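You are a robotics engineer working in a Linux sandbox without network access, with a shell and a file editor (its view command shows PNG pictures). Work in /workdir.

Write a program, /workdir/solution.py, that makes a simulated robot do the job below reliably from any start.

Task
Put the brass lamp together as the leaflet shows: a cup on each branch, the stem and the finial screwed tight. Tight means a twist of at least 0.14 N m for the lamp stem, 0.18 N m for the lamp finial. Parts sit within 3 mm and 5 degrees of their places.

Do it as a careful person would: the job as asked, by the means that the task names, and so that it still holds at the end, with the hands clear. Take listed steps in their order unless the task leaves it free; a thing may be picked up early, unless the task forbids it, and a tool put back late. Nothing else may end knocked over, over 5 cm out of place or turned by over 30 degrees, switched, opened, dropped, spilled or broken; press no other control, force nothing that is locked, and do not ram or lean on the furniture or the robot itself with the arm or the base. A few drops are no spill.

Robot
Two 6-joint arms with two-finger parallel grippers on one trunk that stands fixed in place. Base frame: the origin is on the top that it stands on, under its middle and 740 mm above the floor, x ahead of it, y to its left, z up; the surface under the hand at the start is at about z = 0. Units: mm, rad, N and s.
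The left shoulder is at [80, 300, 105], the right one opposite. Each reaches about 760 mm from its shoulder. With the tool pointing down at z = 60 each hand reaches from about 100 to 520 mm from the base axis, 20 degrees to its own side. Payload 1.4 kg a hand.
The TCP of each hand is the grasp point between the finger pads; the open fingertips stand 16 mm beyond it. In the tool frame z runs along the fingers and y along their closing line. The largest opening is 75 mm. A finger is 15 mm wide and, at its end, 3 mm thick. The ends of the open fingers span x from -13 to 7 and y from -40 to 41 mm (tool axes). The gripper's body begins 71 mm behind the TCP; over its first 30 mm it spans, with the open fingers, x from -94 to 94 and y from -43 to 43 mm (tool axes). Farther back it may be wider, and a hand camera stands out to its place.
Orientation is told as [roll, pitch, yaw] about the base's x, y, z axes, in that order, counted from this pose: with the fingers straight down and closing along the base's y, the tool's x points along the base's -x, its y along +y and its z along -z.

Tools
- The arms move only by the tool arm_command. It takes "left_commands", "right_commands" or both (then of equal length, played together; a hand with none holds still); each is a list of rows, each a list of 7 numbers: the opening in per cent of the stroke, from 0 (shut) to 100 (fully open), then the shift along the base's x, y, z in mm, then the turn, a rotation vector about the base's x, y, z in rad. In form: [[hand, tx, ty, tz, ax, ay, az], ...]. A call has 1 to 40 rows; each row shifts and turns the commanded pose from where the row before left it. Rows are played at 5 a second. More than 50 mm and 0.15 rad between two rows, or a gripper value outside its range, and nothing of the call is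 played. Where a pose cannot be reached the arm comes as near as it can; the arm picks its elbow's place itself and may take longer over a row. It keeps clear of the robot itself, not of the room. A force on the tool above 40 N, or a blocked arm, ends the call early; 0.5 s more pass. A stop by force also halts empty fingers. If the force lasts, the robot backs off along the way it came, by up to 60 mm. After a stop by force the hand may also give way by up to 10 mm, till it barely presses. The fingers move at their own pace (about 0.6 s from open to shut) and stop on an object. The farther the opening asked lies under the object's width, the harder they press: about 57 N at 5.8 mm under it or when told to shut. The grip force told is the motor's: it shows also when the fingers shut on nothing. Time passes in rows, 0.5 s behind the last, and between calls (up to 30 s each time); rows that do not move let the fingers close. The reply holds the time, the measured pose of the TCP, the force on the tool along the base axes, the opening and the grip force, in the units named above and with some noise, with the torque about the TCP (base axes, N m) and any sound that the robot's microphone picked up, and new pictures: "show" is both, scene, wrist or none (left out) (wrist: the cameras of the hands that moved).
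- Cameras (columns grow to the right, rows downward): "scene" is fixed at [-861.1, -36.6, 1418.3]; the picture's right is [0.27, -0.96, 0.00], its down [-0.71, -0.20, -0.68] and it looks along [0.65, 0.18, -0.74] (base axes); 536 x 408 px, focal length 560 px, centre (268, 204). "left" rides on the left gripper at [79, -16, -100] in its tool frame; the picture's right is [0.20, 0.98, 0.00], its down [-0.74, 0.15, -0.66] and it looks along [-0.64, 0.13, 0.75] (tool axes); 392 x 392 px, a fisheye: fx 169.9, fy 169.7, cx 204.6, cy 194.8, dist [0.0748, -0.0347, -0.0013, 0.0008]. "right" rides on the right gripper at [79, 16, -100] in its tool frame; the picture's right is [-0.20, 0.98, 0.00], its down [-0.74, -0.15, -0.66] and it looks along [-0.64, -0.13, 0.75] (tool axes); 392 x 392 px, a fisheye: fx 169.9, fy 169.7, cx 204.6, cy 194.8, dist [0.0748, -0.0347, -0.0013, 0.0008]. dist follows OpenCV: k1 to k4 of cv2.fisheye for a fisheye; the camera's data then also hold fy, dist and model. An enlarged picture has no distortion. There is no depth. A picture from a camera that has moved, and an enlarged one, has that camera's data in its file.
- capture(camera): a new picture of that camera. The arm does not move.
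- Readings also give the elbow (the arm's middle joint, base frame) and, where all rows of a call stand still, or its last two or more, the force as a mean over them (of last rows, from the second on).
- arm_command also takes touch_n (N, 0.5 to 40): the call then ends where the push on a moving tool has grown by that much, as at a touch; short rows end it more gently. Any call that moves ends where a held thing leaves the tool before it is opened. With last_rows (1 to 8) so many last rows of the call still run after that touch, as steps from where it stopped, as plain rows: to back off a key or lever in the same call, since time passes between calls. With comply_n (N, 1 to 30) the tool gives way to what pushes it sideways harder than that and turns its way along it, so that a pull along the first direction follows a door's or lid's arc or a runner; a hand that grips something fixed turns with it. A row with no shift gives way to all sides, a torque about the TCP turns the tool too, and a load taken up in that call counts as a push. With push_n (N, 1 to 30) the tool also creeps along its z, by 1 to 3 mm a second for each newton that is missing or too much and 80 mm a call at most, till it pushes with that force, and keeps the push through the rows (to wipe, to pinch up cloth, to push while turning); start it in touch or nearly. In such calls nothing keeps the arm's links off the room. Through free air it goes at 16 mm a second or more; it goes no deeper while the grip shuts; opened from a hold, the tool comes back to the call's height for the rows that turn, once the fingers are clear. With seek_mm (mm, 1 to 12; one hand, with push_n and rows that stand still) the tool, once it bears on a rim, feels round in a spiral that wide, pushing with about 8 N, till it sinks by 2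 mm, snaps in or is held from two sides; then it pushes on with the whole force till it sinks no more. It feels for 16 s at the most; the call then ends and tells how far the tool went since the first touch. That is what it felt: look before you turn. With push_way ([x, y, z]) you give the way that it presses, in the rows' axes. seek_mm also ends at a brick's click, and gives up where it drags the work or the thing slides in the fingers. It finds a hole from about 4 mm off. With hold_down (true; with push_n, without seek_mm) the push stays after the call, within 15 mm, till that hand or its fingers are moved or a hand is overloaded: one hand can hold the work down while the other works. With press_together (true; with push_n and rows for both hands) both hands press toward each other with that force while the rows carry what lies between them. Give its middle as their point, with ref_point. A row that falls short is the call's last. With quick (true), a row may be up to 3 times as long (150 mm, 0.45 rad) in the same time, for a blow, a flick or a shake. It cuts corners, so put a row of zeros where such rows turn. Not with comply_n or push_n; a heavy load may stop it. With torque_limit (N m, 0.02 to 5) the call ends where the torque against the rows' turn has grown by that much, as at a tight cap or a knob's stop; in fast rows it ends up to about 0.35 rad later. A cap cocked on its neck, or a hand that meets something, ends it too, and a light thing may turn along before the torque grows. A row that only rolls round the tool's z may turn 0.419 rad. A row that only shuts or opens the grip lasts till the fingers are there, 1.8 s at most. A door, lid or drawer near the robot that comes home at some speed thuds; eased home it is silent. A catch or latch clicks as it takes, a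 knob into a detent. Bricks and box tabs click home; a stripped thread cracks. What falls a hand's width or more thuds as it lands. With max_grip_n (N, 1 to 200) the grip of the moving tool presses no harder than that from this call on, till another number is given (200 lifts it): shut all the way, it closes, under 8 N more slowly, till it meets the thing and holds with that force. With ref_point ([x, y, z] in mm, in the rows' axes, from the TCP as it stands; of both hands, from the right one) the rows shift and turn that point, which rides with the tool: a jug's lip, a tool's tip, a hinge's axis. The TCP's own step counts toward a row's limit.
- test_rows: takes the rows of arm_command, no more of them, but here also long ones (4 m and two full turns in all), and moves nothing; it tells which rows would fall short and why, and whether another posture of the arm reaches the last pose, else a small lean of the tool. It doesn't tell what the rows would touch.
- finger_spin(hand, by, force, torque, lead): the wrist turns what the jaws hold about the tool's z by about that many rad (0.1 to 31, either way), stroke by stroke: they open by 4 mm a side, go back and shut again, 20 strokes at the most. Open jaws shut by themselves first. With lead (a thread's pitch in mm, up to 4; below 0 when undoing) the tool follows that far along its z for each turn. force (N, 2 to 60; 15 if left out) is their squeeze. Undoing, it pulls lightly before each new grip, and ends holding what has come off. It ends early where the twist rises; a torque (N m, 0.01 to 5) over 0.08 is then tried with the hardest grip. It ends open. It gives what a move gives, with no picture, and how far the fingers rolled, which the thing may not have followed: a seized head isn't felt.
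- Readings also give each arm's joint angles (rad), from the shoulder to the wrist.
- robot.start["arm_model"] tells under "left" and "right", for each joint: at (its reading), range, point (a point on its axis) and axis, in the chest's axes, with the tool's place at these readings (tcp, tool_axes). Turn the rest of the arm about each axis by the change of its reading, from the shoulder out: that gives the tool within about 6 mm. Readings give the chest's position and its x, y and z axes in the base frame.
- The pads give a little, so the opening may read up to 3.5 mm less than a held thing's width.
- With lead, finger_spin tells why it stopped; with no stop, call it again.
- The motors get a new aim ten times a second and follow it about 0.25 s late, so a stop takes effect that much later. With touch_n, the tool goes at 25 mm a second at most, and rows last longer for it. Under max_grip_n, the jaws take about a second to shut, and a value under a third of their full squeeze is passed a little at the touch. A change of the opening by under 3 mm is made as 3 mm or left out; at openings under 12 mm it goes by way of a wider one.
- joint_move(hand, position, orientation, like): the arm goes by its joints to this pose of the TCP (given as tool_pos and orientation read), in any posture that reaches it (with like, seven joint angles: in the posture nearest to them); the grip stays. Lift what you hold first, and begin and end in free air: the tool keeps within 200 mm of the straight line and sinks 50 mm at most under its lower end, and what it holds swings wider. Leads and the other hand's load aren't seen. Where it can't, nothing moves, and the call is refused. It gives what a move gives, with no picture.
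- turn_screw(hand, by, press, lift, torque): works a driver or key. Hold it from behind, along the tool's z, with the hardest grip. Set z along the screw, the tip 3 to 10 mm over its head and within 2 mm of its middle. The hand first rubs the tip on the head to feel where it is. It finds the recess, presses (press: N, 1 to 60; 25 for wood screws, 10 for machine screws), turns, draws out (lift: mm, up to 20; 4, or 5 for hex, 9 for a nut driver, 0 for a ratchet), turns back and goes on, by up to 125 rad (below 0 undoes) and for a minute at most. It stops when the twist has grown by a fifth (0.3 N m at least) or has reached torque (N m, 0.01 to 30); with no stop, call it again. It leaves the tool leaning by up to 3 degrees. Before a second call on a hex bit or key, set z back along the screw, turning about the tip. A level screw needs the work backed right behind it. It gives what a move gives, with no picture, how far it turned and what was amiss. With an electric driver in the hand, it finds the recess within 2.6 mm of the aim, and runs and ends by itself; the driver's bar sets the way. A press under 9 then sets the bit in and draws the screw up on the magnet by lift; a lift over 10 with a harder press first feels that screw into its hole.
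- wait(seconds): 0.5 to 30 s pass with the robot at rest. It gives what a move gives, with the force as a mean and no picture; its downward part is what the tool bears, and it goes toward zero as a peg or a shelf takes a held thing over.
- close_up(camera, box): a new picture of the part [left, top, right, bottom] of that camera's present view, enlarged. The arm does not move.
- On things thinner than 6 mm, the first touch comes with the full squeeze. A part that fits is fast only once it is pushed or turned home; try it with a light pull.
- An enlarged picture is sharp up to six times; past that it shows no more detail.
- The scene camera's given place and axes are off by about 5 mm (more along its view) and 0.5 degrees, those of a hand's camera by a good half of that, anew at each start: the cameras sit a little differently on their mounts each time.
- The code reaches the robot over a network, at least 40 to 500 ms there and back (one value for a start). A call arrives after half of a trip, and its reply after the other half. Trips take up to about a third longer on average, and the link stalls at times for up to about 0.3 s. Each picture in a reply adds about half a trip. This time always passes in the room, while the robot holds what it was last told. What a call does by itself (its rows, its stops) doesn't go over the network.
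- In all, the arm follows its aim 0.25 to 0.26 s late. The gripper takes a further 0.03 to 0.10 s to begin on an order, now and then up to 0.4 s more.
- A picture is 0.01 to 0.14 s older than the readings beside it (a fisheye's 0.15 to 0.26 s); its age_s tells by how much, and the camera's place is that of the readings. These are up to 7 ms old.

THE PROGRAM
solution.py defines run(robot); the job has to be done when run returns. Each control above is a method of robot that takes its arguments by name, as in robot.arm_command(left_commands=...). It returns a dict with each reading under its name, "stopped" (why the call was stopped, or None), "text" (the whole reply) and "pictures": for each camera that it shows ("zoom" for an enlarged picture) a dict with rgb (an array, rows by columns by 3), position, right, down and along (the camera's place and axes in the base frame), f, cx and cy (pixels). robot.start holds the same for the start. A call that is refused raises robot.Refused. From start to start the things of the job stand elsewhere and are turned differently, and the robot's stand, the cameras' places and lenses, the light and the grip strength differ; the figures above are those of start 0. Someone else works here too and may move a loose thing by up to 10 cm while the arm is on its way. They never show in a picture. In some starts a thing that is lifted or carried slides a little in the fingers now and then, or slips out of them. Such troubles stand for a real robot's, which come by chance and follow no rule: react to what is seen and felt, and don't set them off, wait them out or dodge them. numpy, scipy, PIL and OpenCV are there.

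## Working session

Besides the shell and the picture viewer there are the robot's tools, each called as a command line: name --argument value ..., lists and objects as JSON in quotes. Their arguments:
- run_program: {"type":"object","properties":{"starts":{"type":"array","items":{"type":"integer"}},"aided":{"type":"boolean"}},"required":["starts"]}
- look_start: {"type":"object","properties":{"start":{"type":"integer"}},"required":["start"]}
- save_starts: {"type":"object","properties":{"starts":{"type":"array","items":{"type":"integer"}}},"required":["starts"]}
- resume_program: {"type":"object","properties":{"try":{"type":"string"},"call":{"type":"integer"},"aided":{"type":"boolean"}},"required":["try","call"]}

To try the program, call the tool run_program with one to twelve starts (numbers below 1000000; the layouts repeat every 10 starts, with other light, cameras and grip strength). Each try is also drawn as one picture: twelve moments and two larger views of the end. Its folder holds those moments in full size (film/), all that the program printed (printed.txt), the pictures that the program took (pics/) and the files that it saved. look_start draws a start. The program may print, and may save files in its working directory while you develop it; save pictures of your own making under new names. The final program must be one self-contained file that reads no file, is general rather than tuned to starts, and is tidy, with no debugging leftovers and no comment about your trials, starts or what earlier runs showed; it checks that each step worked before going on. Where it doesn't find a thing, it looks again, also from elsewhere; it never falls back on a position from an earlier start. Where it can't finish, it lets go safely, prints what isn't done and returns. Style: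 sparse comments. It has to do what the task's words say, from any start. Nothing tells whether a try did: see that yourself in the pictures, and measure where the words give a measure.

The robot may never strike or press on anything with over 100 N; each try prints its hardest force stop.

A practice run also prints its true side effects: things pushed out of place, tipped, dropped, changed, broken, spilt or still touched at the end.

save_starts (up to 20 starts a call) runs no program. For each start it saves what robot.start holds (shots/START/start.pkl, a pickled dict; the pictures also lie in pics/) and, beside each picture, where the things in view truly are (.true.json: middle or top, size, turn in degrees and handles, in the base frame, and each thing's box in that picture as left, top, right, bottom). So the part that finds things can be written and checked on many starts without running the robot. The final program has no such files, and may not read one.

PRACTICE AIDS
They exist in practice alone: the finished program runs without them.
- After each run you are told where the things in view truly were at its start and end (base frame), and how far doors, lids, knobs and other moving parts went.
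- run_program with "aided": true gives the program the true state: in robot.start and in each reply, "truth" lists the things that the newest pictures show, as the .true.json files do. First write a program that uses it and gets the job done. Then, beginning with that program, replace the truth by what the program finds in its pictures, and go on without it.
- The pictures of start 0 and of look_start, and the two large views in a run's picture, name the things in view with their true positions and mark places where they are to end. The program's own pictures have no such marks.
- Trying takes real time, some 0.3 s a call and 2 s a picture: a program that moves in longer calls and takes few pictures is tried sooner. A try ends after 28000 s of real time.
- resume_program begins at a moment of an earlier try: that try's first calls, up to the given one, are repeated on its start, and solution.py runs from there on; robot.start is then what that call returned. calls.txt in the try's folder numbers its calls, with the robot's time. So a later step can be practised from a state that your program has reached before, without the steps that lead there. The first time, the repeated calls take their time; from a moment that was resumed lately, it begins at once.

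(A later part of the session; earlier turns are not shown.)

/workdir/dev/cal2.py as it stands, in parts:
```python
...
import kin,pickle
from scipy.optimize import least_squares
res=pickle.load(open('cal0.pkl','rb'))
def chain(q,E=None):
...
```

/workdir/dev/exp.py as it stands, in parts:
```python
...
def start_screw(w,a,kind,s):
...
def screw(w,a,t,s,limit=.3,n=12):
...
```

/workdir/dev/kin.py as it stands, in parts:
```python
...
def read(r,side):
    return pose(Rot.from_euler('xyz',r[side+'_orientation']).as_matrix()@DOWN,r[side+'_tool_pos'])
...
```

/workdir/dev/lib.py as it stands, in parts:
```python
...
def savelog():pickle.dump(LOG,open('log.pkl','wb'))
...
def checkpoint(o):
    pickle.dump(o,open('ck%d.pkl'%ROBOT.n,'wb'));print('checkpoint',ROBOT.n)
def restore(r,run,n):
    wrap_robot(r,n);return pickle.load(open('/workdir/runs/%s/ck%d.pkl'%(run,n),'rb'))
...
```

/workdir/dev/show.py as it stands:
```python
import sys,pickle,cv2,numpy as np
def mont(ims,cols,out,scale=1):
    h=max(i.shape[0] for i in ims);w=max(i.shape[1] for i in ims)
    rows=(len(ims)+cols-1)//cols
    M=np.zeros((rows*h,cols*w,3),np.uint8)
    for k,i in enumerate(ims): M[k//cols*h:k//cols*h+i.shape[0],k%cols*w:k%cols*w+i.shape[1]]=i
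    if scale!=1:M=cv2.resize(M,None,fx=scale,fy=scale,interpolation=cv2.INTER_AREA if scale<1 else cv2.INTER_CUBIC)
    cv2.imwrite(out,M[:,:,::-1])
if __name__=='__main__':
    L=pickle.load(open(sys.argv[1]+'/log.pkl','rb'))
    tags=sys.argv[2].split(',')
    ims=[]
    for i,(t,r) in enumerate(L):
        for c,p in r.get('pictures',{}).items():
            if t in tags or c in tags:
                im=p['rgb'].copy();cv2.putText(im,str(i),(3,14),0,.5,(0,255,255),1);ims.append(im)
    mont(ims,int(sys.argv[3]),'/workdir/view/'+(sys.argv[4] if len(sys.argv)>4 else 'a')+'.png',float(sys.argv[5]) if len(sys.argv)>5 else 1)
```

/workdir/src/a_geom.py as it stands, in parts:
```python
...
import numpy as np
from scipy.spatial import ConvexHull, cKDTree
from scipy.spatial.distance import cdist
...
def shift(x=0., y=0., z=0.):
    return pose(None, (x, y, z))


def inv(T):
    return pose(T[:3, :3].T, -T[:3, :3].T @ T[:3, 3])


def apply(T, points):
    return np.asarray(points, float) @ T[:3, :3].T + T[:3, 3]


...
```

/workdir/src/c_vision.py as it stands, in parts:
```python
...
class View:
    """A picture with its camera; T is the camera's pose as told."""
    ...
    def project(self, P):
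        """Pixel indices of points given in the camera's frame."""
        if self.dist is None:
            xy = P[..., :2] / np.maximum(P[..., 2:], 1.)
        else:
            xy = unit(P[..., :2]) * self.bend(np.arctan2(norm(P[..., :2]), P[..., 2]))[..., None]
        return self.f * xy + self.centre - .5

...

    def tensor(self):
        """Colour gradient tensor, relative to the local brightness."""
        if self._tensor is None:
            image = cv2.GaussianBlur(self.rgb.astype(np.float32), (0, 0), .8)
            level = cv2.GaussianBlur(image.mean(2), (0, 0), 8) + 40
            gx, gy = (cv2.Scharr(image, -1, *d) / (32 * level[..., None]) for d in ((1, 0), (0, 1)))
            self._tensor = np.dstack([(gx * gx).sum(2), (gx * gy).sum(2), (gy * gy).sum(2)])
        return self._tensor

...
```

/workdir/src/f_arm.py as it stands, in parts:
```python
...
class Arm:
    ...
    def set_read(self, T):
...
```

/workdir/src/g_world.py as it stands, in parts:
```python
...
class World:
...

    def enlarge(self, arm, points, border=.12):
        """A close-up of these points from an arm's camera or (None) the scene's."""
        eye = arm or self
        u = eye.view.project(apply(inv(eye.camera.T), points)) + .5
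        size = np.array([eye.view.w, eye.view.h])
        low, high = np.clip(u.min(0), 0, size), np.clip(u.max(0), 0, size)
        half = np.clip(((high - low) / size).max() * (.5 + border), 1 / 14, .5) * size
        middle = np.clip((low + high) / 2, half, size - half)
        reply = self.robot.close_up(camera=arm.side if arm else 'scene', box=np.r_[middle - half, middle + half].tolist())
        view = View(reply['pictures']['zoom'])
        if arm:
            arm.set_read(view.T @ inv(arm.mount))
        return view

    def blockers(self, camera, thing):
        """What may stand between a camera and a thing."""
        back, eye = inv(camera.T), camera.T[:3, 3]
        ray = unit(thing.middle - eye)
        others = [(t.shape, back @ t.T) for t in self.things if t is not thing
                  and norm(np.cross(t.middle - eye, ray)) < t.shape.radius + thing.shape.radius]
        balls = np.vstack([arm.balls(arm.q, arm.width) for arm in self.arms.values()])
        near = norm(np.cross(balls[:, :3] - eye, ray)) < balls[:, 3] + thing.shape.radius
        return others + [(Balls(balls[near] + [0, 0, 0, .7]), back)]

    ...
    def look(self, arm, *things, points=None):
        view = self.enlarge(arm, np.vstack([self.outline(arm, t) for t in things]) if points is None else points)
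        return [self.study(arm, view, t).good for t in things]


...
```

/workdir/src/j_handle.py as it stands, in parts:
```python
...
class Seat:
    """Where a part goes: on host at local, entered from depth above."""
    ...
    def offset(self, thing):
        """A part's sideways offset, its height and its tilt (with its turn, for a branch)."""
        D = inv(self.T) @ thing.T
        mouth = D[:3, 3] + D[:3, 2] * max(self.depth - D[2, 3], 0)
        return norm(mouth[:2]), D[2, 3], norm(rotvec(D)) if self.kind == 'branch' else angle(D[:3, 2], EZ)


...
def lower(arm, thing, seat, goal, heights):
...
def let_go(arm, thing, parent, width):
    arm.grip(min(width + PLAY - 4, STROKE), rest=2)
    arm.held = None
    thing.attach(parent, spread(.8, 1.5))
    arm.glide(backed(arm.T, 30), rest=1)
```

```bash
cd /workdir; cat src/h_moves.py src/i_grasps.py src/j_handle.py dev/lib.py dev/exp.py solution.py
```

```text
# ---------------------------------------------------------------- moving about

class Trouble(Exception):
    """A step did not work."""


def travel(world, arm, goal, without=(), **options):
    """Takes the arm to the joint readings goal on a free path."""
    cargo = cargo_of(arm.held, arm.held.local) if arm.held else None
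    path = find_path(Space(world, arm, without), arm.q, goal, max(arm.opening, arm.width), cargo)
    if path is None:
        raise Trouble('no free path')
    stopped = arm.follow(path[1:], rest=1, **options)
    if stopped:
        raise Trouble(stopped)


def viewpoints(arm, target, distance, count, rng):
    """Random tool poses from which the camera sees the target past the fingers."""
    away = heading(target - arm.base.T[:3, 3])
    poses = []
    for _ in range(count):
        R = rz(away + rng.normal() * .7) @ ry(-rng.uniform(0, 1.2)) @ rz(rng.uniform(-1.9, 1.9)) @ DOWN
        ray = unit([rng.uniform(-.4, .15), rng.uniform(-.3, .3), 1])
        poses.append(pose(R, target - R @ (arm.mount[:3, 3] + ray * rng.uniform(*distance))))
    return np.array(poses)


def calibrate(world, arm, thing, views):
    """Looks at a thing from varied postures to learn the arm's errors."""
    rng = np.random.default_rng(1)
    seen = [arm.q]
    for n in range(views):
        doubt = 45 if n < 2 else 25
        poses = viewpoints(arm, thing.middle, (200, 300) if n < 2 else (170, 280), 150, rng)
        q = arm.joints(poses)
        q = q[(leeway(q) > .08) & (poses[:, 2, 2] < -.3)]
        q = q[Space(world, arm).clearance(q, arm.opening, far=50) > doubt]
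        novelty = cdist(q, seen).min(1) - .45 * norm(q - arm.q)
        for k in np.argsort(-novelty)[:3]:
            try:
                travel(world, arm, q[k])
            except Trouble:
                continue
            seen.append(q[k])
            world.look(arm, thing)
            break


def settle(arm, goal, tolerance=.5, tries=4):
    """Brings the tool to the true pose goal in short, slow steps."""
    for _ in range(tries):
        stopped = arm.glide(goal, mm=2.5, rad=.03, trust=.7)
        miss = norm(arm.T[:3, 3] - goal[:3, 3])
        if stopped or miss < tolerance:
            break
    return miss
# ---------------------------------------------------------------- choosing grasps

# where a part may be pinched: point, closing line, width, merit
PINCHES = dict(
    branch=[((0, 0, 39), EY, 5.6, 6), ((21, 0, 39), EY, 5.6, 2), ((76.3, 0, 27), EY, 5.6, -2), ((76.3, 0, 26), EX, 7.4, -2),
            ((0, 0, 20), EX, 13.7, -2), ((21, 0, 39.3), EZ, 7.4, -2), ((59, 0, 11.8), EZ, 7.3, -2)],
    cup=[((0, 0, 28.5), EY, 45.5, 4)],
    dish=[((0, 0, 6), EY, 59, 4)],
    spacer=[((0, 0, 11), EY, 35.6, 4)],
    bowl=[((0, 0, 16), EY, 22, 4)],
    stem=[((0, 0, 46), EY, 29, 4), ((0, 0, 74), EY, 27.8, 0), ((0, 0, 6), EY, 32, -4)],
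    finial=[((0, 0, 8), EY, 26, 4), ((0, 0, 32), EY, 23.6, 1)],
)
# where on the pads: point in the tool's frame, merit
PADS = (((1, 0, 4), 2), ((3, 0, 9), 1), ((4.5, 0, 12.5), -1))
SPINS = np.array([pose(rz(a)) for a in np.arange(0, 360, 10) * DEG])
PLAY = 16.


class Grasps:
    """The tool's poses in a part's frame that pinch it."""

    def __init__(self, kind):
        rows, tree = [], cKDTree(SURFACE[kind])
        for point, closing, width, merit in PINCHES[kind]:
            balls = hand_balls(width + 7, np.array([79, 0, -100]))
            across = np.roll(closing, 1)
            for line in (closing, -closing) if kind == 'branch' else (closing,):
                for a in np.arange(0, 360, 10) * DEG:
                    ahead = rot(line * a) @ across
                    R = np.c_[np.cross(line, ahead), line, ahead]
                    for pad, bonus in PADS:
                        G = pose(R, point - R @ pad)
                        b = moved(G, balls)
                        if (tree.query(b[:, :3], distance_upper_bound=40)[0] - b[:, 3]).min() > 2.5:
                            shown = 1.5 * (R[:, 0] @ (SHAPES[kind].middle - point) > 15)
                            rows.append((G, width, merit + bonus + shown))
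        self.G, self.width, self.merit = map(np.array, zip(*rows))
        self.spins = np.eye(4)[None] if kind == 'branch' else SPINS


GRASPS = {kind: Grasps(kind) for kind in PINCHES}


def upright(T):
    """The same pose of a round part, with its y axis level."""
    side = np.cross(EZ, T[:3, 2])
    y = unit(side) if norm(side) > .3 else unit(np.cross(T[:3, 2], EX))
    return pose(np.c_[np.cross(y, T[:3, 2]), y, T[:3, 2]], T[:3, 3])


def backed(T, distance):
    """Tool poses drawn back from a part, between straight up and along the fingers."""
    up = EZ - T[..., :3, 1] * T[..., 2:3, 1]
    B = T.copy()
    B[..., :3, 3] += distance * unit(.8 * up - T[..., :3, 2])
    return B


def raised(T, height):
    return shift(z=height) @ T


class Stop:
    """The ways an arm can hold a part at one pose: coming with open fingers and lifting it by rise."""

    def __init__(self, space, kind, T, rise, G=None, width=None):
        self.space, self.arm, self.kind, self.rise = space, space.arm, kind, rise
        grasps = GRASPS[kind]
        self.G, self.width = (grasps.G, grasps.width) if G is None else (G[None], np.array([width]))
        self.T = (T if kind == 'branch' else upright(T)) @ grasps.spins
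        tools = self.T @ self.G[:, None]
        self.q = np.full(tools.shape[:2] + (3, 6), np.nan)
        may = (leeway(solve(self.arm.base.T, tools)) > -.15) & (tools[..., 2, 3] > 2)
        self.q[may] = self.arm.joints(np.stack([tools[may], backed(tools[may], 30), raised(tools[may], rise)], 1))
        room = leeway(self.q).min(-1)
        level = np.abs(tools[..., 2, 1])
        self.hope = np.where(room > .045, 16 * np.minimum(room, .25) - 8 * level - 1.5 * np.abs(self.q[..., 0, 4] - 1.57)
                             - .6 * np.abs(self.q[..., 0, 5]), -np.inf)
        self.known = {}

    def gap(self, g, s):
        if (g, s) not in self.known:
            opening = min(self.width[g] + PLAY, STROKE)
            gap = self.space.clearance(self.q[g, s, :1], opening, far=10)[0]
            if gap > 2.5:
                gap = min(gap, self.space.clearance(self.q[g, s, 1:], opening, far=10).min())
            self.known[g, s] = gap
        return self.known[g, s]

    def best(self, g):
        """The score and the spin that suit grasp g best."""
        top, spin = -np.inf, None
        for s in np.argsort(-self.hope[g]):
            if self.hope[g, s] + 7 <= top + .5 or self.hope[g, s] == -np.inf:
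                break
            gap = self.gap(g, s)
            if gap > 2.5 and self.hope[g, s] + .7 * gap > top:
                top, spin = self.hope[g, s] + .7 * gap, s
        return top, spin

    def tool(self, g, s):
        return self.T[s] @ self.G[g]


def match(first, second, merit):
    """The best grasp that serves at both stops: its score, its number and the two spins."""
    hope = merit + first.hope.max(1) + second.hope.max(1)
    top = (-np.inf, None, None, None)
    for g in np.argsort(-hope):
        if hope[g] + 14 <= top[0] + 1 or hope[g] == -np.inf:
            break
        a, i = first.best(g)
        if i is not None:
            b, j = second.best(g)
            if merit[g] + a + b > top[0]:
                top = (merit[g] + a + b, g, i, j)
    return top
# ---------------------------------------------------------------- picking up and fitting

class Seat:
    """Where a part goes: on host at local, entered from depth above."""

    def __init__(self, kind, host, local, depth):
        self.kind, self.host, self.local, self.depth, self.part = kind, host, local, depth, None

    @property
    def T(self):
        return self.host.T @ self.local

    def offset(self, thing):
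        """A part's sideways offset, its height and its tilt (with its turn, for a branch)."""
        D = inv(self.T) @ thing.T
        mouth = D[:3, 3] + D[:3, 2] * max(self.depth - D[2, 3], 0)
        return norm(mouth[:2]), D[2, 3], norm(rotvec(D)) if self.kind == 'branch' else angle(D[:3, 2], EZ)


def spun_to(thing, T):
    """The pose of a part that looks the same as its present one and is nearest to T."""
    if thing.kind == 'branch':
        return thing.T
    x = thing.T[:3, :3].T @ T[:3, 0]
    return thing.T @ pose(rz(heading(x)))


def pick(world, arm, thing, part, G, width):
    """Pinches a thing that was planned at the pose part with the grasp G, and lifts it."""
    def goal():
        return spun_to(thing, part) @ G

    arm.opening = min(width + PLAY, STROKE)
    travel(world, arm, arm.joints(backed(goal(), 30)))
    if not world.look(arm, thing)[0]:
        raise Trouble('not where it was')
    arm.glide(backed(goal(), 12), rest=1)
    world.look(arm, thing)
    arm.glide(goal(), mm=4)
    settle(arm, goal(), .9, 2)
    arm.grip(0, rest=3)
    trace('gripped', thing.kind, arm.width, arm.squeeze)
    thing.attach(arm, spread(1., 2.5))
    arm.held = thing
    arm.glide(raised(arm.T, 25), mm=6, rest=1)
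    world.look(arm, thing)
    trace('in hand', untwist(inv(arm.T @ inv(G)) @ spun_to(thing, arm.T @ inv(G))) / [1, 1, 1, DEG, DEG, DEG], arm.width, arm.force)


def over(seat, thing, part, height):
    """The tool's pose that holds the thing at a height over its seat, turned like part."""
    T = seat.T @ shift(z=height)
    if thing.kind != 'branch':
        T = T @ pose(rz(heading(T[:3, :3].T @ part[:3, 0])))
    return T


def line_up(world, arm, thing, seat, tool):
    """Brings the held thing to the mouth of its seat; returns the tool's pose by height."""
    def goal(height):
        return over(seat, thing, tool @ thing.local, height) @ inv(thing.local)

    travel(world, arm, arm.joints(goal(seat.depth + 16)))
    thing.loosen(spread(.3, 1.))
    world.look(arm, thing)
    world.look(arm, seat.host)
    mouth = apply(seat.T, 22 * np.r_[np.eye(3), -np.eye(3)] + [0, 0, seat.depth])
    for height in (5, 3):
        settle(arm, goal(seat.depth + height), .8, 2)
        points = np.vstack([mouth, apply(thing.T, thing.shape.hull)])
        world.look(None, thing, seat.host, points=points)
        world.look(arm, thing, seat.host, points=points)
    settle(arm, goal(seat.depth + 2), .45)
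    trace('lined up', seat.offset(thing))
    return goal


def lower(arm, thing, seat, goal, heights):
    for height in heights:
        stopped = arm.glide(goal(height), mm=1.5 if height > seat.depth - 8 else 3, trust=0, rest=1)
        trace('lowered', height, stopped, np.round(seat.offset(thing), 2), arm.force, arm.torque)
        if stopped or seat.offset(thing)[1] > max(height, 0) + 3:
            return False
    return True


def let_go(arm, thing, parent, width):
    arm.grip(min(width + PLAY - 4, STROKE), rest=2)
    arm.held = None
    thing.attach(parent, spread(.8, 1.5))
    arm.glide(backed(arm.T, 30), rest=1)
import glob as _g
for _f in sorted(_g.glob('/workdir/src/[a-z]_*.py')):
    exec(compile(open(_f).read(),_f,'exec'))
np.set_printoptions(precision=2,suppress=True,linewidth=200)
def draw(view,items,s=2,others=(),crop=False):
    im=cv2.resize(view.rgb,None,fx=s,fy=s,interpolation=cv2.INTER_CUBIC);U=[]
    for shape,T,*col in items:
        p,m,c,_=visible_edges(view,shape,T,others)
        if not len(p):continue
        u=(view.project(apply(T,p))+.5)*s-.5;U.append(u)
        for (x,y),k in zip(u,c): cv2.circle(im,(int(x*16),int(y*16)),14,col[0] if col else (0,255,255) if k else (0,90,255),-1,cv2.LINE_AA,4)
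    if crop and U:
        U=np.vstack(U);a=np.maximum(U.min(0).astype(int)-15,0);b=U.max(0).astype(int)+15;im=im[a[1]:b[1],a[0]:b[0]].copy()
    return im
NAMES={'foot':'lamp foot','branch':'lamp branch','cup':'oil cup','dish':'drip dish','spacer':'ball spacer','bowl':'oil bowl','stem':'lamp stem','finial':'lamp finial'}
def true_poses(n,t):
    y=t['yaw']*DEG;tl=t['tilt']*DEG;c=np.array(t['centre']);sh=SHAPES[n]
    if n in('stem','finial'): Rs=[rz(y+k*np.pi/2)@ry(tl) for k in range(4)]
    elif n=='branch' and t['tilt']>60: Rs=[rz(y+a)@rx(s*np.pi/2) for s in(1,-1) for a in (0,np.pi)]
    elif n=='branch': Rs=[rz(y)@ry(tl)]
    elif n=='foot': Rs=[rz(y+k*12*DEG) for k in range(6)]
    else: Rs=[rz(y)]
    return [pose(R,c-R@sh.middle) for R in Rs]
import time,pickle
LOG=[];VERB=[1]
def trace(what,*a):
    if what=='study':
        w,arm,view,thing,prior,f=a
        d=untwist(inv(prior)@f.T)
        if VERB[0] or not f.good or f.surprise>4:print(' [%d] %s sees %s q%.2f n%d s%.1f'%(len(LOG),arm.side if arm else 'scene',thing.kind,f.quality,f.count,f.surprise),'' if f.good else 'BAD',d[:3].round(1),(d[3:]/DEG).round(1))
        cam=(arm or w).camera
        LOG.append(dict(rgb=view.rgb,f=view.f,centre=view.centre,dist=view.dist,kind=thing.kind,prior=prior,T=f.T,q=f.quality,cam=cam.T,told=view.T,info=f.info,side=arm.side if arm else 'scene',
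            others=[(next(k for k,s in SHAPES.items() if s is o) if isinstance(o,Shape) else o.balls,S) for o,S in w.blockers(cam,thing)]))
    else: print(what,*a)
def logview(e):
    v=View.__new__(View);v.rgb=e['rgb'];v.h,v.w=v.rgb.shape[:2];v.f,v.centre,v.dist,v.T=e['f'],e['centre'],e['dist'],e['told'];v._tensor=None;v._maps={}
    return v,[(SHAPES[o] if isinstance(o,str) else Balls(o),S) for o,S in e['others']]
def savelog():pickle.dump(LOG,open('log.pkl','wb'))
def truth_pose(kind,t):
    T=true_poses(kind,t)
    if kind=='finial':return T[3]
    return T[0]
def aided_world(robot,truth=None):
    w=World(robot);K={v:k for k,v in NAMES.items()}
    for t in truth or robot.start['truth']:
        if t['name'] in K:
            k=K[t['name']];w.things.append(Thing(w.belief,k,truth_pose(k,t),spread((3,3,.3),(.3,.3,3 if k in('foot','branch') else .1)) if k not in('stem','finial') else spread(2,2)))
    w.foot=[t for t in w.things if t.kind=='foot'][0]
    LEAF={(394,198):(462.8,59.9,-44,190),(344,216):(478.5,88.4,-46.8,200)}
    f=tuple(int(v) for v in [t for t in robot.start['truth'] if t['name']=='lamp foot'][0]['centre'][:2])
    x,y,a,back=min(LEAF.items(),key=lambda e:norm(np.subtract(e[0],f)))[1]
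    T=pose(rz(a*DEG),(x,y,0));w.planes.append(np.r_[-T[:3,0],T[:3,0]@T[:3,3]+back])
    w.props.append(apply(T,LEAFLET.surface(6.)))
    return w

class Proxy:
    def __init__(s):s.r=None;s.n=0
    def __reduce__(s):return 'ROBOT'
    def __getattr__(s,k):
        v=getattr(s.r,k)
        if k in('start','Refused'):return v
        def f(**kw):
            r=v(**kw);s.n+=1;return r
        return f
ROBOT=Proxy()
def wrap_robot(r,n=0):ROBOT.r=r;ROBOT.n=n;return ROBOT
def checkpoint(o):
    pickle.dump(o,open('ck%d.pkl'%ROBOT.n,'wb'));print('checkpoint',ROBOT.n)
def restore(r,run,n):
    wrap_robot(r,n);return pickle.load(open('/workdir/runs/%s/ck%d.pkl'%(run,n),'rb'))
VERB[0]=0
from lib import *
def say(r):return [l for l in r['text'].split('\n') if not l.startswith(('left','right','chest','time'))]
def setup(robot):
    w=aided_world(robot);a=w.arms['left']
    w.look(None,w.foot);a.glide(shift(0,0,25)@a.T,mm=20);calibrate(w,a,w.foot,10)
    return w,a
def plan(w,a,kinds,seats):
    best=None
    for t in w.things:
        if t.kind==kinds and not t.fitted:
            A=Stop(Space(w,a),t.kind,t.T,25)
            for s in seats:
                if s.part:continue
                B=Stop(Space(w,a,[t]),t.kind,s.T,s.depth+16);m=match(A,B,GRASPS[t.kind].merit)
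                if best is None or m[0]>best[0][0]:best=(m,t,s,A,B)
    return best
def put(w,a,kind,seats,release=True):
    t0=time.time();(sc,g,i,j),t,s,A,B=plan(w,a,kind,seats)
    print('==',kind,t.middle,sc,time.time()-t0)
    if g is None:return
    print('q',A.q[g,i,0],B.q[g,j,0],'G',inv(A.G[g])[:3,3],B.tool(g,j)[:3,2])
    try:pick(w,a,t,A.T[i],A.G[g],A.width[g])
    except Trouble as e:
        print(e);refind(w,t);return put(w,a,kind,seats)
    goal=line_up(w,a,t,s,B.tool(g,j))
    s.part=t;t.fitted=True
    if not release:return t,s,goal,A.G[g],A.width[g]
    lower(a,t,s,goal,[s.depth-6,2,-1.5]);print(say(a.reply))
    let_go(a,t,s.host,A.width[g]);w.look(a,t);w.look(None,t);print('final',np.round(s.offset(t),2))
    return t
def arc(B,g):
    ok=[B.hope[g,s]>-np.inf and B.gap(g,s)>2.5 for s in range(36)];best=(0,0)
    for s in range(36):
        n=0
        while n<36 and ok[(s-n)%36]:n+=1
        best=max(best,(n,s))
    return best
def sweep(a,T,axis,ang,dz=0,step=.1,**kw):
    n=int(np.ceil(abs(ang)/step));Ts=np.array([axis@pose(rz(ang*k/n),(0,0,dz*k/n))@inv(axis)@T for k in range(1,n+1)])
    return a.play(chain(a.told_base,a.joints(Ts))[:,6],**kw)
def start_screw(w,a,kind,s):
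    t=[t for t in w.things if t.kind==kind][0]
    A=Stop(Space(w,a),kind,t.T,25);B=Stop(Space(w,a,[t]),kind,s.T,s.depth+16)
    hope=GRASPS[kind].merit+A.hope.max(1)+B.hope.max(1)+(B.hope>-np.inf).sum(1)*.5;c=[]
    for g in np.argsort(-hope)[:40]:
        if hope[g]==-np.inf:break
        sc,i=A.best(g)
        if i is not None:n,j=arc(B,g);c.append((sc+GRASPS[kind].merit[g]+min(n,13)*.8,g,i,j,n))
    sc,g,i,j,n=max(c);print(kind,sc,n,inv(A.G[g])[:3,3],A.G[g][:3,3],B.tool(g,j)[:3,2],A.tool(g,i)[:3,2])
    pick(w,a,t,A.T[i],A.G[g],A.width[g]);goal=line_up(w,a,t,s,B.tool(g,j));t.fitted=True;s.part=t
    return t,goal,A.width[g],min(n-1,13)*10*DEG

def refind(w,t):
    tr=[x for c in ('scene','left') for x in w.robot.capture(camera=c)['truth'] if x['name']==NAMES[t.kind] and all(norm(o.middle-x['centre'])>12 for o in w.things if o is not t)]
    x=min(tr,key=lambda x:norm(t.middle-x['centre']));t.reset(None,truth_pose(t.kind,x),spread((3,3,1),2));print('refound',x['centre'])
def plan_strokes(w,a,t):
    B=Stop(Space(w,a),t.kind,t.T,2);m=GRASPS[t.kind].merit;hope=m+np.minimum((B.hope>-np.inf).sum(1),14)*.8;c=[]
    for g in np.argsort(-hope):
        if c and hope[g]<=max(c)[0]:break
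        n,j=arc(B,g);c.append((m[g]+min(n,14)*.8,g,j,n))
    sc,g,j,n=max(c);print('strokes',sc,n,B.G[g][:3,3],B.tool(g,j)[:3,2],[round(B.gap(g,(j-k)%36),1) for k in range(n)])
    return B.tool(g,j),B.width[g],min(n-1,13)*10*DEG
def tr(w,*names):return [(x['centre'],x['yaw'],x['tilt']) for x in w.robot.capture(camera='scene')['truth'] if x['name'] in names]
def screw(w,a,t,s,limit=.3,n=12):
    T0,width,span=plan_strokes(w,a,t);G=inv(s.T)@T0;a.opening=width+14;foot=w.foot
    travel(w,a,a.joints(backed(T0,30)));w.look(a,t);a.glide(s.T@G,mm=5)
    for k in range(n):
        T0=s.T@G;settle(a,T0,.6,2);a.grip(0,rest=3);t.attach(a,spread(.3,.5));a.held=t;f0=a.force,a.torque
        st=sweep(a,T0,s.T,-span,dz=-1,trust=0,rest=2,torque_limit=limit);print('stroke',k,st,np.round(s.offset(t),2),*f0,a.force,a.torque,a.width,say(a.reply))
        T1=a.T.copy();a.grip(width+14,rest=2);a.held=None;t.attach(s.host,spread(.8,1))
        turned=heading((inv(s.T)@T1@inv(T0)@s.T)[:3,0])
        sweep(a,T1,s.T,-turned,step=.14,rest=1)
        foot.loosen(spread((1,1,.01),(.01,.01,3)));w.look(a,t);w.look(None,t,foot);print(' seen',round(turned/DEG),np.round(s.offset(t),2),foot.T[:3,3],round(heading(foot.T[:3,0])/DEG,1),tr(w,NAMES[t.kind],'lamp foot'))
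        checkpoint((w,s,t,G,width,span))
        if st:break
import sys
sys.path.insert(0,'/workdir/dev')
from exp import *
def run(robot):
  try:job(robot)
  finally:savelog()
def job(robot):
    w,s,t,T,width,span=restore(robot,'010_start8',162);a=w.arms['left']
    HIGH[4]=3.1
    for h in (7,3):a.glide(shift(0,0,h)@T,mm=1.5,trust=0,rest=2)
    let_go(a,t,w.foot,width);w.look(a,t);w.look(None,t);print(np.round(s.offset(t),2))
    a.glide(backed(a.T,40));HIGH[4]=2.81
    screw(w,a,t,s)
```

```bash
cd /workdir; python - <<'E'
import re
s=open('src/g_world.py').read()
a=s.index('    def enlarge(');b=s.index('    def blockers(')
s=s[:a]+'''    def enlarge(self, arm, points, border=.12):
        """A close-up of these points from an arm's camera or (None) the scene's."""
        eye = arm or self
        box = eye.view.box_for(apply(inv(eye.camera.T), points), border)
        reply = self.robot.close_up(camera=arm.side if arm else 'scene', box=box.tolist())
        view = View(reply['pictures']['zoom'])
        if arm:
            arm.set_read(view.T @ inv(arm.mount))
        return view

'''+s[b:]
open('src/g_world.py','w').write(s)
s=open('src/c_vision.py').read()
a=s.index('    def tensor(self)')
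s=s[:a]+'''    def box_for(self, P, border):
        """The box whose enlargement shows the points P (camera frame)."""
        size = np.array([self.w, self.h])
        if self.dist is None:
            u = np.clip(self.project(P) + .5, 0, size)
            half = np.clip((np.ptp(u, axis=0) / size).max() * (.5 + border), 1 / 14, .5) * size
            middle = np.clip((u.min(0) + u.max(0)) / 2, half, size - half)
            return np.r_[middle - half, middle + half]
        xy = np.clip(P[:, :2] / np.maximum(P[:, 2:], 1.), -1.5, 1.5)
        middle = (xy.min(0) + xy.max(0)) / 2
        wanted = np.r_[middle, max(np.ptp(xy, axis=0).max() * (.5 + border), .17)]
        shape = np.array([(-1, -.3), (1, -.3), (-1, .3), (1, .3)])

        def miss(box):
            rays = self.rays(box[:2] + box[2] * shape - .5)
            corners = rays[:, :2] / rays[:, 2:]
            return np.r_[(corners.min(0) + corners.max(0)) / 2, np.ptp(corners, axis=0).max() / 2] - wanted

        box = least_squares(miss, np.r_[self.project(np.r_[middle, 1.]), 20.], bounds=([0, 0, 10], [*size, 190])).x
        return np.clip(box[:2] + box[2] * shape[[0, 3]], 0, size).ravel()

'''+s[a:]
open('src/c_vision.py','w').write(s)
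s=open('src/a_geom.py').read()
s=s.replace("from scipy.spatial import ConvexHull","from scipy.optimize import least_squares\nfrom scipy.spatial import ConvexHull")
open('src/a_geom.py','w').write(s)
E
cat > solution.py <<'E'
import sys
sys.path.insert(0,'/workdir/dev')
from exp import *
def run(robot):
  try:job(robot)
  finally:savelog()
def job(robot):
    o=restore(robot,'010_start8',137);print(type(o),len(o),[type(x) for x in o])
    w=o[0];a=w.arms['left']
    for t in w.things:
        if t.fitted or t.kind=='foot':
            P=apply(inv(a.camera.T),apply(t.T,t.shape.hull));xy=P[:,:2]/P[:,2:]
            b=a.view.box_for(P,.1);v=w.enlarge(a,apply(t.T,t.shape.hull),.1)
            print(t.kind,b,xy.min(0),xy.max(0),-v.centre/v.f,(392-v.centre)/v.f,v.rgb.shape)
E
grep -n "" runs/010_start8/calls.txt | sed -n 130,140p; tail -30 runs/010_start8/printed.txt
```

```text
130:130 183.9 s arm_command
131:131 186.1 s arm_command
132:132 187.5 s arm_command
133:133 188.9 s arm_command
134:134 190.4 s arm_command
135:135 192.2 s arm_command
136:136 192.5 s close_up
137:137 192.9 s close_up
138:138 197.8 s arm_command
139:139 198.0 s close_up
140:140 199.8 s arm_command
7 [0.45 7.98 0.  ] [-0.04 -0.43 -2.3 ] [-0.01  0.09  0.05] []
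5 [0.27 5.85 0.01] [-0.3  -0.19 -1.81] [-0.03  0.09  0.03] []
3 [0.59 3.13 0.  ] [-0.07  2.94 -3.64] [0.04 0.07 0.01] []
1 [0.38 3.13 0.  ] [-0.18 -0.46 -0.16] [-0.17  0.25  0.08] []
stroke 0 None [ 1.67 16.5   0.34] [-5.06 -7.09  3.84] [-1.29 -0.58  0.04] 29.3 []
Traceback (most recent call last):
  File "solution.py", line 5, in run
    try:job(wrap_robot(robot))
        ~~~^^^^^^^^^^^^^^^^^^^
  File "solution.py", line 25, in job
    sweep(a,T1,s.T,-turned,step=.14,rest=1)
    ~~~~~^^^^^^^^^^^^^^^^^^^^^^^^^^^^^^^^^^
  File "/workdir/dev/exp.py", line 40, in sweep
    return a.play(chain(a.told_base,a.joints(Ts))[:,6],**kw)
           ~~~~~~^^^^^^^^^^^^^^^^^^^^^^^^^^^^^^^^^^^^^^^^^^^
  File "/workdir/src/f_arm.py", line 96, in play
    self.reply = self.robot.arm_command(**{self.side + '_commands': rows}, **options)
                 ~~~~~~~~~~~~~~~~~~~~~~^^^^^^^^^^^^^^^^^^^^^^^^^^^^^^^^^^^^^^^^^^^^^^
  File "/workdir/dev/lib.py", line 63, in f
    r=v(**kw);s.n+=1;return r
Refused: row 1 steps farther than a row can; nothing moved
```

resume_program --try "010_start8" --call 137 --aided true

```text
start 8: the program ran to its end; ended at 195 s after 5 calls; force stops 0; side effects: none; picture: runs/012_start8/film.png
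truly, at the start (base frame, mm): lamp foot middle [344.0, 216.0, 60.0], turned 137.0 degrees; lamp branch middle [652.0, 345.0, 21.0], turned 66.0 degrees; oil cup middle [192.0, 261.0, 16.0], turned -113.0 degrees; lamp branch middle [373.0, 353.0, 21.0], turned 132.0 degrees; oil cup middle [-34.0, 148.0, 16.0], turned -26.0 degrees; lamp branch middle [449.0, 302.0, 21.0], turned 39.0 degrees; oil cup middle [140.0, -12.0, 16.0], turned 55.0 degrees; lamp branch middle [615.0, 607.0, 21.0], turned -64.0 degrees; oil cup middle [162.0, 131.0, 16.0], turned 170.0 degrees; lamp branch middle [180.0, 377.0, 21.0], turned 114.0 degrees; oil cup middle [197.0, -104.0, 16.0], turned -78.0 degrees; drip dish middle [518.0, 270.0, 5.0], turned 71.0 degrees; ball spacer middle [281.0, 307.0, 11.0], turned -102.0 degrees; oil bowl middle [276.0, 57.0, 11.0], turned 51.0 degrees; lamp stem middle [386.0, 38.0, 14.0], turned -122.0 degrees; lamp finial middle [274.0, 435.0, 13.0], turned -2.0 degrees
truly, at the end (base frame, mm): lamp foot middle [344.0, 216.0, 60.0], turned 137.0 degrees; lamp branch middle [652.0, 345.0, 21.0], turned 66.0 degrees; oil cup middle [192.0, 261.0, 16.0], turned -113.0 degrees; lamp branch middle [293.0, 264.0, 112.0], turned 137.0 degrees; lamp branch middle [414.0, 208.0, 112.0], turned -7.0 degrees; oil cup middle [451.0, 203.0, 138.0], turned 125.0 degrees; lamp branch middle [615.0, 607.0, 21.0], turned -64.0 degrees; oil cup middle [162.0, 131.0, 16.0], turned 170.0 degrees; lamp branch middle [180.0, 377.0, 21.0], turned 114.0 degrees; oil cup middle [265.0, 290.0, 138.0], turned -8.0 degrees; drip dish middle [518.0, 270.0, 5.0], turned 71.0 degrees; ball spacer middle [281.0, 307.0, 11.0], turned -102.0 degrees; oil bowl middle [276.0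, 57.0, 11.0], turned 51.0 degrees; lamp stem middle [386.0, 38.0, 14.0], turned -122.0 degrees; lamp finial middle [274.0, 435.0, 13.0], turned -2.0 degrees; furniture polish can middle [205.0, -403.0, 98.0], turned -135.0 degrees
<class 'tuple'> 2 [<class 'lib.World'>, <class 'lib.Seat'>]
foot [108.06 112.26 222.71 146.65] [-0.53 -0.76] [-0.03 -0.1 ] [-0.67 -0.83] [ 0.11 -0.04] (392, 392, 3)
branch [146.19 138.03 223.8  161.32] [-0.33 -0.44] [ 0.08 -0.11] [-0.37 -0.52] [ 0.12 -0.04] (392, 392, 3)
branch [119.21 176.88 170.79 192.36] [-0.41 -0.2 ] [-0.33  0.08] [-0.54 -0.23] [-0.2   0.11] (392, 392, 3)
cup [114.92 201.27 165.46 216.43] [-0.48  0.02] [-0.32  0.16] [-0.57 -0.08] [-0.23  0.26] (392, 392, 3)
cup [174.59 145.51 234.24 163.41] [-0.15 -0.39] [ 0.15 -0.1 ] [-0.18 -0.42] [ 0.18 -0.06] (392, 392, 3)
```

```bash
cd /workdir; cat > solution.py <<'E'
import sys
sys.path.insert(0,'/workdir/dev')
from exp import *
def run(robot):
  try:job(robot)
  finally:savelog()
def job(robot):
    w,s=restore(robot,'010_start8',137);a=w.arms['left'];VERB[0]=1
    print(s.kind,s.local[:3,3])
    s=Seat('stem',w.foot,shift(0,0,109),10)
    t,goal,width,span=start_screw(w,a,'stem',s)
    lower(a,t,s,goal,[6,3.])
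    let_go(a,t,w.foot,width);w.look(a,t);w.look(None,t);print(np.round(s.offset(t),2))
    checkpoint((w,s,t));VERB[0]=0
    screw(w,a,t,s)
E
```

```text
(no output)
```

resume_program --try "010_start8" --call 137 --aided true

```text
start 8: the program ran to its end; ended at 385 s after 109 calls; force stops 0; side effects: none; picture: runs/013_start8/film.png
truly, at the start (base frame, mm): lamp foot middle [344.0, 216.0, 60.0], turned 137.0 degrees; lamp branch middle [652.0, 345.0, 21.0], turned 66.0 degrees; oil cup middle [192.0, 261.0, 16.0], turned -113.0 degrees; lamp branch middle [373.0, 353.0, 21.0], turned 132.0 degrees; oil cup middle [-34.0, 148.0, 16.0], turned -26.0 degrees; lamp branch middle [449.0, 302.0, 21.0], turned 39.0 degrees; oil cup middle [140.0, -12.0, 16.0], turned 55.0 degrees; lamp branch middle [615.0, 607.0, 21.0], turned -64.0 degrees; oil cup middle [162.0, 131.0, 16.0], turned 170.0 degrees; lamp branch middle [180.0, 377.0, 21.0], turned 114.0 degrees; oil cup middle [197.0, -104.0, 16.0], turned -78.0 degrees; drip dish middle [518.0, 270.0, 5.0], turned 71.0 degrees; ball spacer middle [281.0, 307.0, 11.0], turned -102.0 degrees; oil bowl middle [276.0, 57.0, 11.0], turned 51.0 degrees; lamp stem middle [386.0, 38.0, 14.0], turned -122.0 degrees; lamp finial middle [274.0, 435.0, 13.0], turned -2.0 degrees
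truly, at the end (base frame, mm): lamp foot middle [344.0, 216.0, 60.0], turned 137.0 degrees; lamp branch middle [652.0, 345.0, 21.0], turned 66.0 degrees; oil cup middle [192.0, 261.0, 16.0], turned -113.0 degrees; lamp branch middle [293.0, 264.0, 112.0], turned 137.0 degrees; oil cup middle [-34.0, 148.0, 16.0], turned -26.0 degrees; lamp branch middle [414.0, 208.0, 112.0], turned -7.0 degrees; oil cup middle [451.0, 203.0, 138.0], turned 125.0 degrees; lamp branch middle [615.0, 607.0, 21.0], turned -64.0 degrees; oil cup middle [162.0, 131.0, 16.0], turned 170.0 degrees; lamp branch middle [180.0, 377.0, 21.0], turned 114.0 degrees; oil cup middle [265.0, 290.0, 138.0], turned -8.0 degrees; drip dish middle [518.0, 270.0, 5.0], turned 71.0 degrees; ball spacer middle [281.0, 307.0, 11.0], turned -102.0 degrees; oil bowl middle [276.0, 57.0, 11.0], turned 51.0 degrees; lamp stem middle [344.0, 216.0, 179.0], turned -140.0 degrees; lamp finial middle [274.0, 435.0, 13.0], turned -2.0 degrees
scene sees stem q0.71 n321 s5.2  [-1.5 -0.3 -7.1] [-0.5  2.7 -0.2]
 seen -120 [2.64 6.27 0.03] [344.03 217.72   0.54] 137.0 [([344.0, 216.0, 60.0], 137.0, 0), ([344.0, 216.0, 182.0], 98.0, 0)]
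checkpoint 177
stroke 1 None [4.79 5.88 0.02] [ 0.68 -0.42  1.13] [-0.08  0.07 -0.02] [ 0.24 -0.99  0.28] [0.12 0.06 0.08] 28.1 []
 seen -120 [0.54 3.1  0.01] [344.19 217.33   0.54] 136.9 [([344.0, 216.0, 60.0], 137.0, 0), ([344.0, 216.0, 182.0], -22.0, 0)]
checkpoint 185
stroke 2 None [1.1  2.47 0.01] [-0.85  0.61  0.34] [ 0.   -0.08  0.01] [-1.59 -0.47  0.23] [-0.03  0.04 -0.02] 28.1 []
 seen -120 [0.85 2.51 0.01] [344.25 217.33   0.54] 136.9 [([344.0, 216.0, 60.0], 137.0, 0), ([344.0, 216.0, 181.0], -143.0, 0)]
checkpoint 194
stroke 3 None [0.5  2.29 0.01] [-0.24  1.17  0.11] [-0.08 -0.14 -0.02] [-0.96 -4.55 -0.16] [ 0.05 -0.06  0.05] 28.1 []
 seen -120 [0.53 2.25 0.01] [344.39 217.22   0.54] 136.9 [([344.0, 216.0, 60.0], 137.0, 0), ([344.0, 216.0, 181.0], 97.0, 0)]
checkpoint 203
stroke 4 None [1.11 1.73 0.  ] [ 0.4  -0.74  0.73] [ 0.02  0.01 -0.02] [-1.87 -1.31 -0.05] [-0.05 -0.13  0.02] 28.1 []
 seen -120 [0.63 1.75 0.01] [344.41 217.2    0.54] 136.8 [([344.0, 216.0, 60.0], 137.0, 0), ([344.0, 216.0, 180.0], -23.0, 0)]
checkpoint 212
stroke 5 None [0.61 1.61 0.  ] [ 0.24  0.52 -0.08] [ 0.02  0.02 -0.03] [-1.97 -2.25  0.09] [-0.08 -0.07 -0.01] 27.7 []
 seen -120 [0.55 1.48 0.01] [344.44 217.14   0.55] 136.9 [([344.0, 216.0, 60.0], 137.0, 0), ([344.0, 216.0, 180.0], -143.0, 0)]
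checkpoint 221
stroke 6 None [0.67 1.12 0.  ] [ 0.5   0.62 -0.07] [0.03 0.08 0.01] [-2.09 -1.34  0.1 ] [-0.01 -0.14  0.05] 27.7 []
 seen -120 [0.36 0.96 0.01] [344.51 217.08   0.55] 136.9 [([344.0, 216.0, 60.0], 137.0, 0), ([344.0, 216.0, 179.0], 97.0, 0)]
checkpoint 229
stroke 7 None [0.74 0.6  0.  ] [-0.02 -0.13  0.65] [ 0.03  0.08 -0.01] [-2.15 -1.    0.3 ] [ 0.  -0.1  0. ] 27.7 []
 seen -120 [0.51 0.52 0.01] [344.53 217.15   0.55] 136.9 [([344.0, 216.0, 60.0], 137.0, 0), ([344.0, 216.0, 179.0], -23.0, 0)]
checkpoint 237
stroke 8 stopped in row 22 (left hand): the torque grew by the amount asked; the commanded pose is now the measured one [0.98 0.45 0.01] [ 0.5   1.43 -0.48] [ 0.05 -0.06  0.03] [3.  1.  1.4] [ 0.06  0.26 -0.2 ] 27.7 ['stopped in row 22 (left hand): the torque grew by the amount asked; the commanded pose is now the measured one']
 seen -118 [0.63 0.1  0.01] [344.61 217.12   0.55] 136.9 [([344.0, 216.0, 60.0], 137.0, 0), ([344.0, 216.0, 179.0], -140.0, 0)]
checkpoint 246
```

```bash
cd /workdir; cat runs/013_start8/printed.txt | head -50; cd dev; export OMP_NUM_THREADS=1; cat sl.py
```

```text
stem [  0.   0. 109.]
stem 12.496837651681535 4 [-35.34   0.    35.5 ] [13.08  0.   48.35] [ 0.56  0.66 -0.5 ] [ 0.41  0.37 -0.83]
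 [0] left sees stem q0.72 n281 s0.6  [-1.   0.7 -0.5] [-0.5 -0.3  0. ]
 [1] left sees stem q0.75 n278 s1.5  [ 0.5  0.2 -0.9] [-0.1 -0.   0. ]
gripped stem 27.7 49.4
 [2] left sees stem q0.71 n224 s0.2  [-0.1 -0.1  0.2] [-0.1 -0.2  0. ]
in hand [ 1.27 -1.09  0.31 -0.03  0.3  -0.  ] 27.7 [ 0.1  0.2 -3.6]
 [3] left sees stem q0.61 n224 s0.8  [ 0.1 -0.   0.4] [-0.  -0.4  0. ]
 [4] left sees foot q0.64 n355 s4.6  [ 2.5 -1.5  3.1] [-0.4 -0.4  0.3]
 [5] scene sees stem q0.71 n311 s6.3 BAD [-1.1 -2.2 -4.5] [0.2 1.2 0.2]
 [6] scene sees foot q0.67 n327 s0.6  [ 0.4 -0.5  0.4] [ 0.  0. -0.]
 [7] left sees stem q0.64 n224 s0.3  [-0.1  0.   0.2] [ 0. -0.  0.]
 [8] left sees foot q0.58 n280 s3.6  [ 0.8 -0.1  2.2] [ 0.1 -0.   0.1]
 [9] scene sees stem q0.69 n312 s6.7 BAD [-1.7 -2.6 -4.9] [0.2 1.  0.2]
 [10] scene sees foot q0.66 n327 s0.6  [ 0.2 -0.3  0.2] [ 0.  0. -0.]
 [11] left sees stem q0.64 n224 s0.2  [-0.   0.   0.1] [0. 0. 0.]
 [12] left sees foot q0.60 n280 s1.4  [0.2 0.2 1.2] [-0.  -0.   0.1]
lined up (np.float64(0.34157891656508654), np.float64(11.979913860976566), np.float64(0.006068323397314504))
lowered 6 None [ 1.85 10.87  0.02] [-1.4 -3.7  0.3] [-0.13  0.13  0.05]
 [13] left sees stem q0.55 n259 s3.6  [-2.2  1.3 -1.1] [-0.6 -2.2 -0. ]
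 [14] scene sees stem q0.17 n316 s3.7 BAD [-4.7 -3.8 -0.4] [ 0.  -0.1 -0.1]
[ 1.18 12.31  0.07]
checkpoint 165
strokes 15.4 13 [-4.97  0.   54.08] [ 0.62  0.52 -0.59] [np.float64(6.8), np.float64(7.0), np.float64(7.1), np.float64(6.9), np.float64(6.8), np.float64(6.7), np.float64(6.7), np.float64(6.7), np.float64(6.7), np.float64(6.8), np.float64(6.9), np.float64(6.8), np.float64(6.7)]
 [15] left sees stem q0.36 n310 s3.3 BAD [ 0.3 -1.1 -2.2] [ 0.2  0.2 -0. ]
stroke 0 None [ 2.17 11.63  0.08] [ 0.54  0.16 -0.06] [0.09 0.1  0.02] [-1.65 -1.61  0.29] [-0.06 -0.07  0.04] 28.1 []
 [16] left sees stem q0.31 n250 s4.4 BAD [ 2.3  3.1 -4.6] [-1.   1.  -0.6]
 [17] scene sees stem q0.71 n321 s5.2  [-1.5 -0.3 -7.1] [-0.5  2.7 -0.2]
 seen -120 [2.64 6.27 0.03] [344.03 217.72   0.54] 137.0 [([344.0, 216.0, 60.0], 137.0, 0), ([344.0, 216.0, 182.0], 98.0, 0)]
checkpoint 177
stroke 1 None [4.79 5.88 0.02] [ 0.68 -0.42  1.13] [-0.08  0.07 -0.02] [ 0.24 -0.99  0.28] [0.12 0.06 0.08] 28.1 []
 seen -120 [0.54 3.1  0.01] [344.19 217.33   0.54] 136.9 [([344.0, 216.0, 60.0], 137.0, 0), ([344.0, 216.0, 182.0], -22.0, 0)]
checkpoint 185
stroke 2 None [1.1  2.47 0.01] [-0.85  0.61  0.34] [ 0.   -0.08  0.01] [-1.59 -0.47  0.23] [-0.03  0.04 -0.02] 28.1 []
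 seen -120 [0.85 2.51 0.01] [344.25 217.33   0.54] 136.9 [([344.0, 216.0, 60.0], 137.0, 0), ([344.0, 216.0, 181.0], -143.0, 0)]
checkpoint 194
stroke 3 None [0.5  2.29 0.01] [-0.24  1.17  0.11] [-0.08 -0.14 -0.02] [-0.96 -4.55 -0.16] [ 0.05 -0.06  0.05] 28.1 []
 seen -120 [0.53 2.25 0.01] [344.39 217.22   0.54] 136.9 [([344.0, 216.0, 60.0], 137.0, 0), ([344.0, 216.0, 181.0], 97.0, 0)]
checkpoint 203
stroke 4 None [1.11 1.73 0.  ] [ 0.4  -0.74  0.73] [ 0.02  0.01 -0.02] [-1.87 -1.31 -0.05] [-0.05 -0.13  0.02] 28.1 []
 seen -120 [0.63 1.75 0.01] [344.41 217.2    0.54] 136.8 [([344.0, 216.0, 60.0], 137.0, 0), ([344.0, 216.0, 180.0], -23.0, 0)]
checkpoint 212
stroke 5 None [0.61 1.61 0.  ] [ 0.24  0.52 -0.08] [ 0.02  0.02 -0.03] [-1.97 -2.25  0.09] [-0.08 -0.07 -0.01] 27.7 []
 seen -120 [0.55 1.48 0.01] [344.44 217.14   0.55] 136.9 [([344.0, 216.0, 60.0], 137.0, 0), ([344.0, 216.0, 180.0], -143.0, 0)]
checkpoint 221
stroke 6 None [0.67 1.12 0.  ] [ 0.5   0.62 -0.07] [0.03 0.08 0.01] [-2.09 -1.34  0.1 ] [-0.01 -0.14  0.05] 27.7 []
 seen -120 [0.36 0.96 0.01] [344.51 217.08   0.55] 136.9 [([344.0, 216.0, 60.0], 137.0, 0), ([344.0, 216.0, 179.0], 97.0, 0)]
checkpoint 229
stroke 7 None [0.74 0.6  0.  ] [-0.02 -0.13  0.65] [ 0.03  0.08 -0.01] [-2.15 -1.    0.3 ] [ 0.  -0.1  0. ] 27.7 []
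 seen -120 [0.51 0.52 0.01] [344.53 217.15   0.55] 136.9 [([344.0, 216.0, 60.0], 137.0, 0), ([344.0, 216.0, 179.0], -23.0, 0)]
from lib import *
import sys
from show import mont
L=pickle.load(open(sys.argv[1]+'/log.pkl','rb'));ims=[]
idx=[]
for a in sys.argv[2].split(','):
    if ':' in a:b,c=a.split(':');idx+=range(len(L))[int(b or 0):int(c or len(L))]
    else:idx.append(int(a))
s=float(sys.argv[4]) if len(sys.argv)>4 else 1
for i in idx:
    e=L[i];v,o=logview(e)
    im=draw(v,[(SHAPES[e['kind']],e['T'])] if e['kind'] and len(sys.argv)<6 else [],s=s,others=o);cv2.putText(im,'%d %s %.2f'%(i,e['kind'],e['q']),(3,14),0,.5,(0,255,255),1);ims.append(im)
mont(ims,int(sys.argv[3]),'/workdir/view/a.png')
```

```bash
cd /workdir/dev; export OMP_NUM_THREADS=1; python sl.py ../runs/013_start8 1,3,4,9,11,13,14,15 4 1.2
```

```text
(no output)
```

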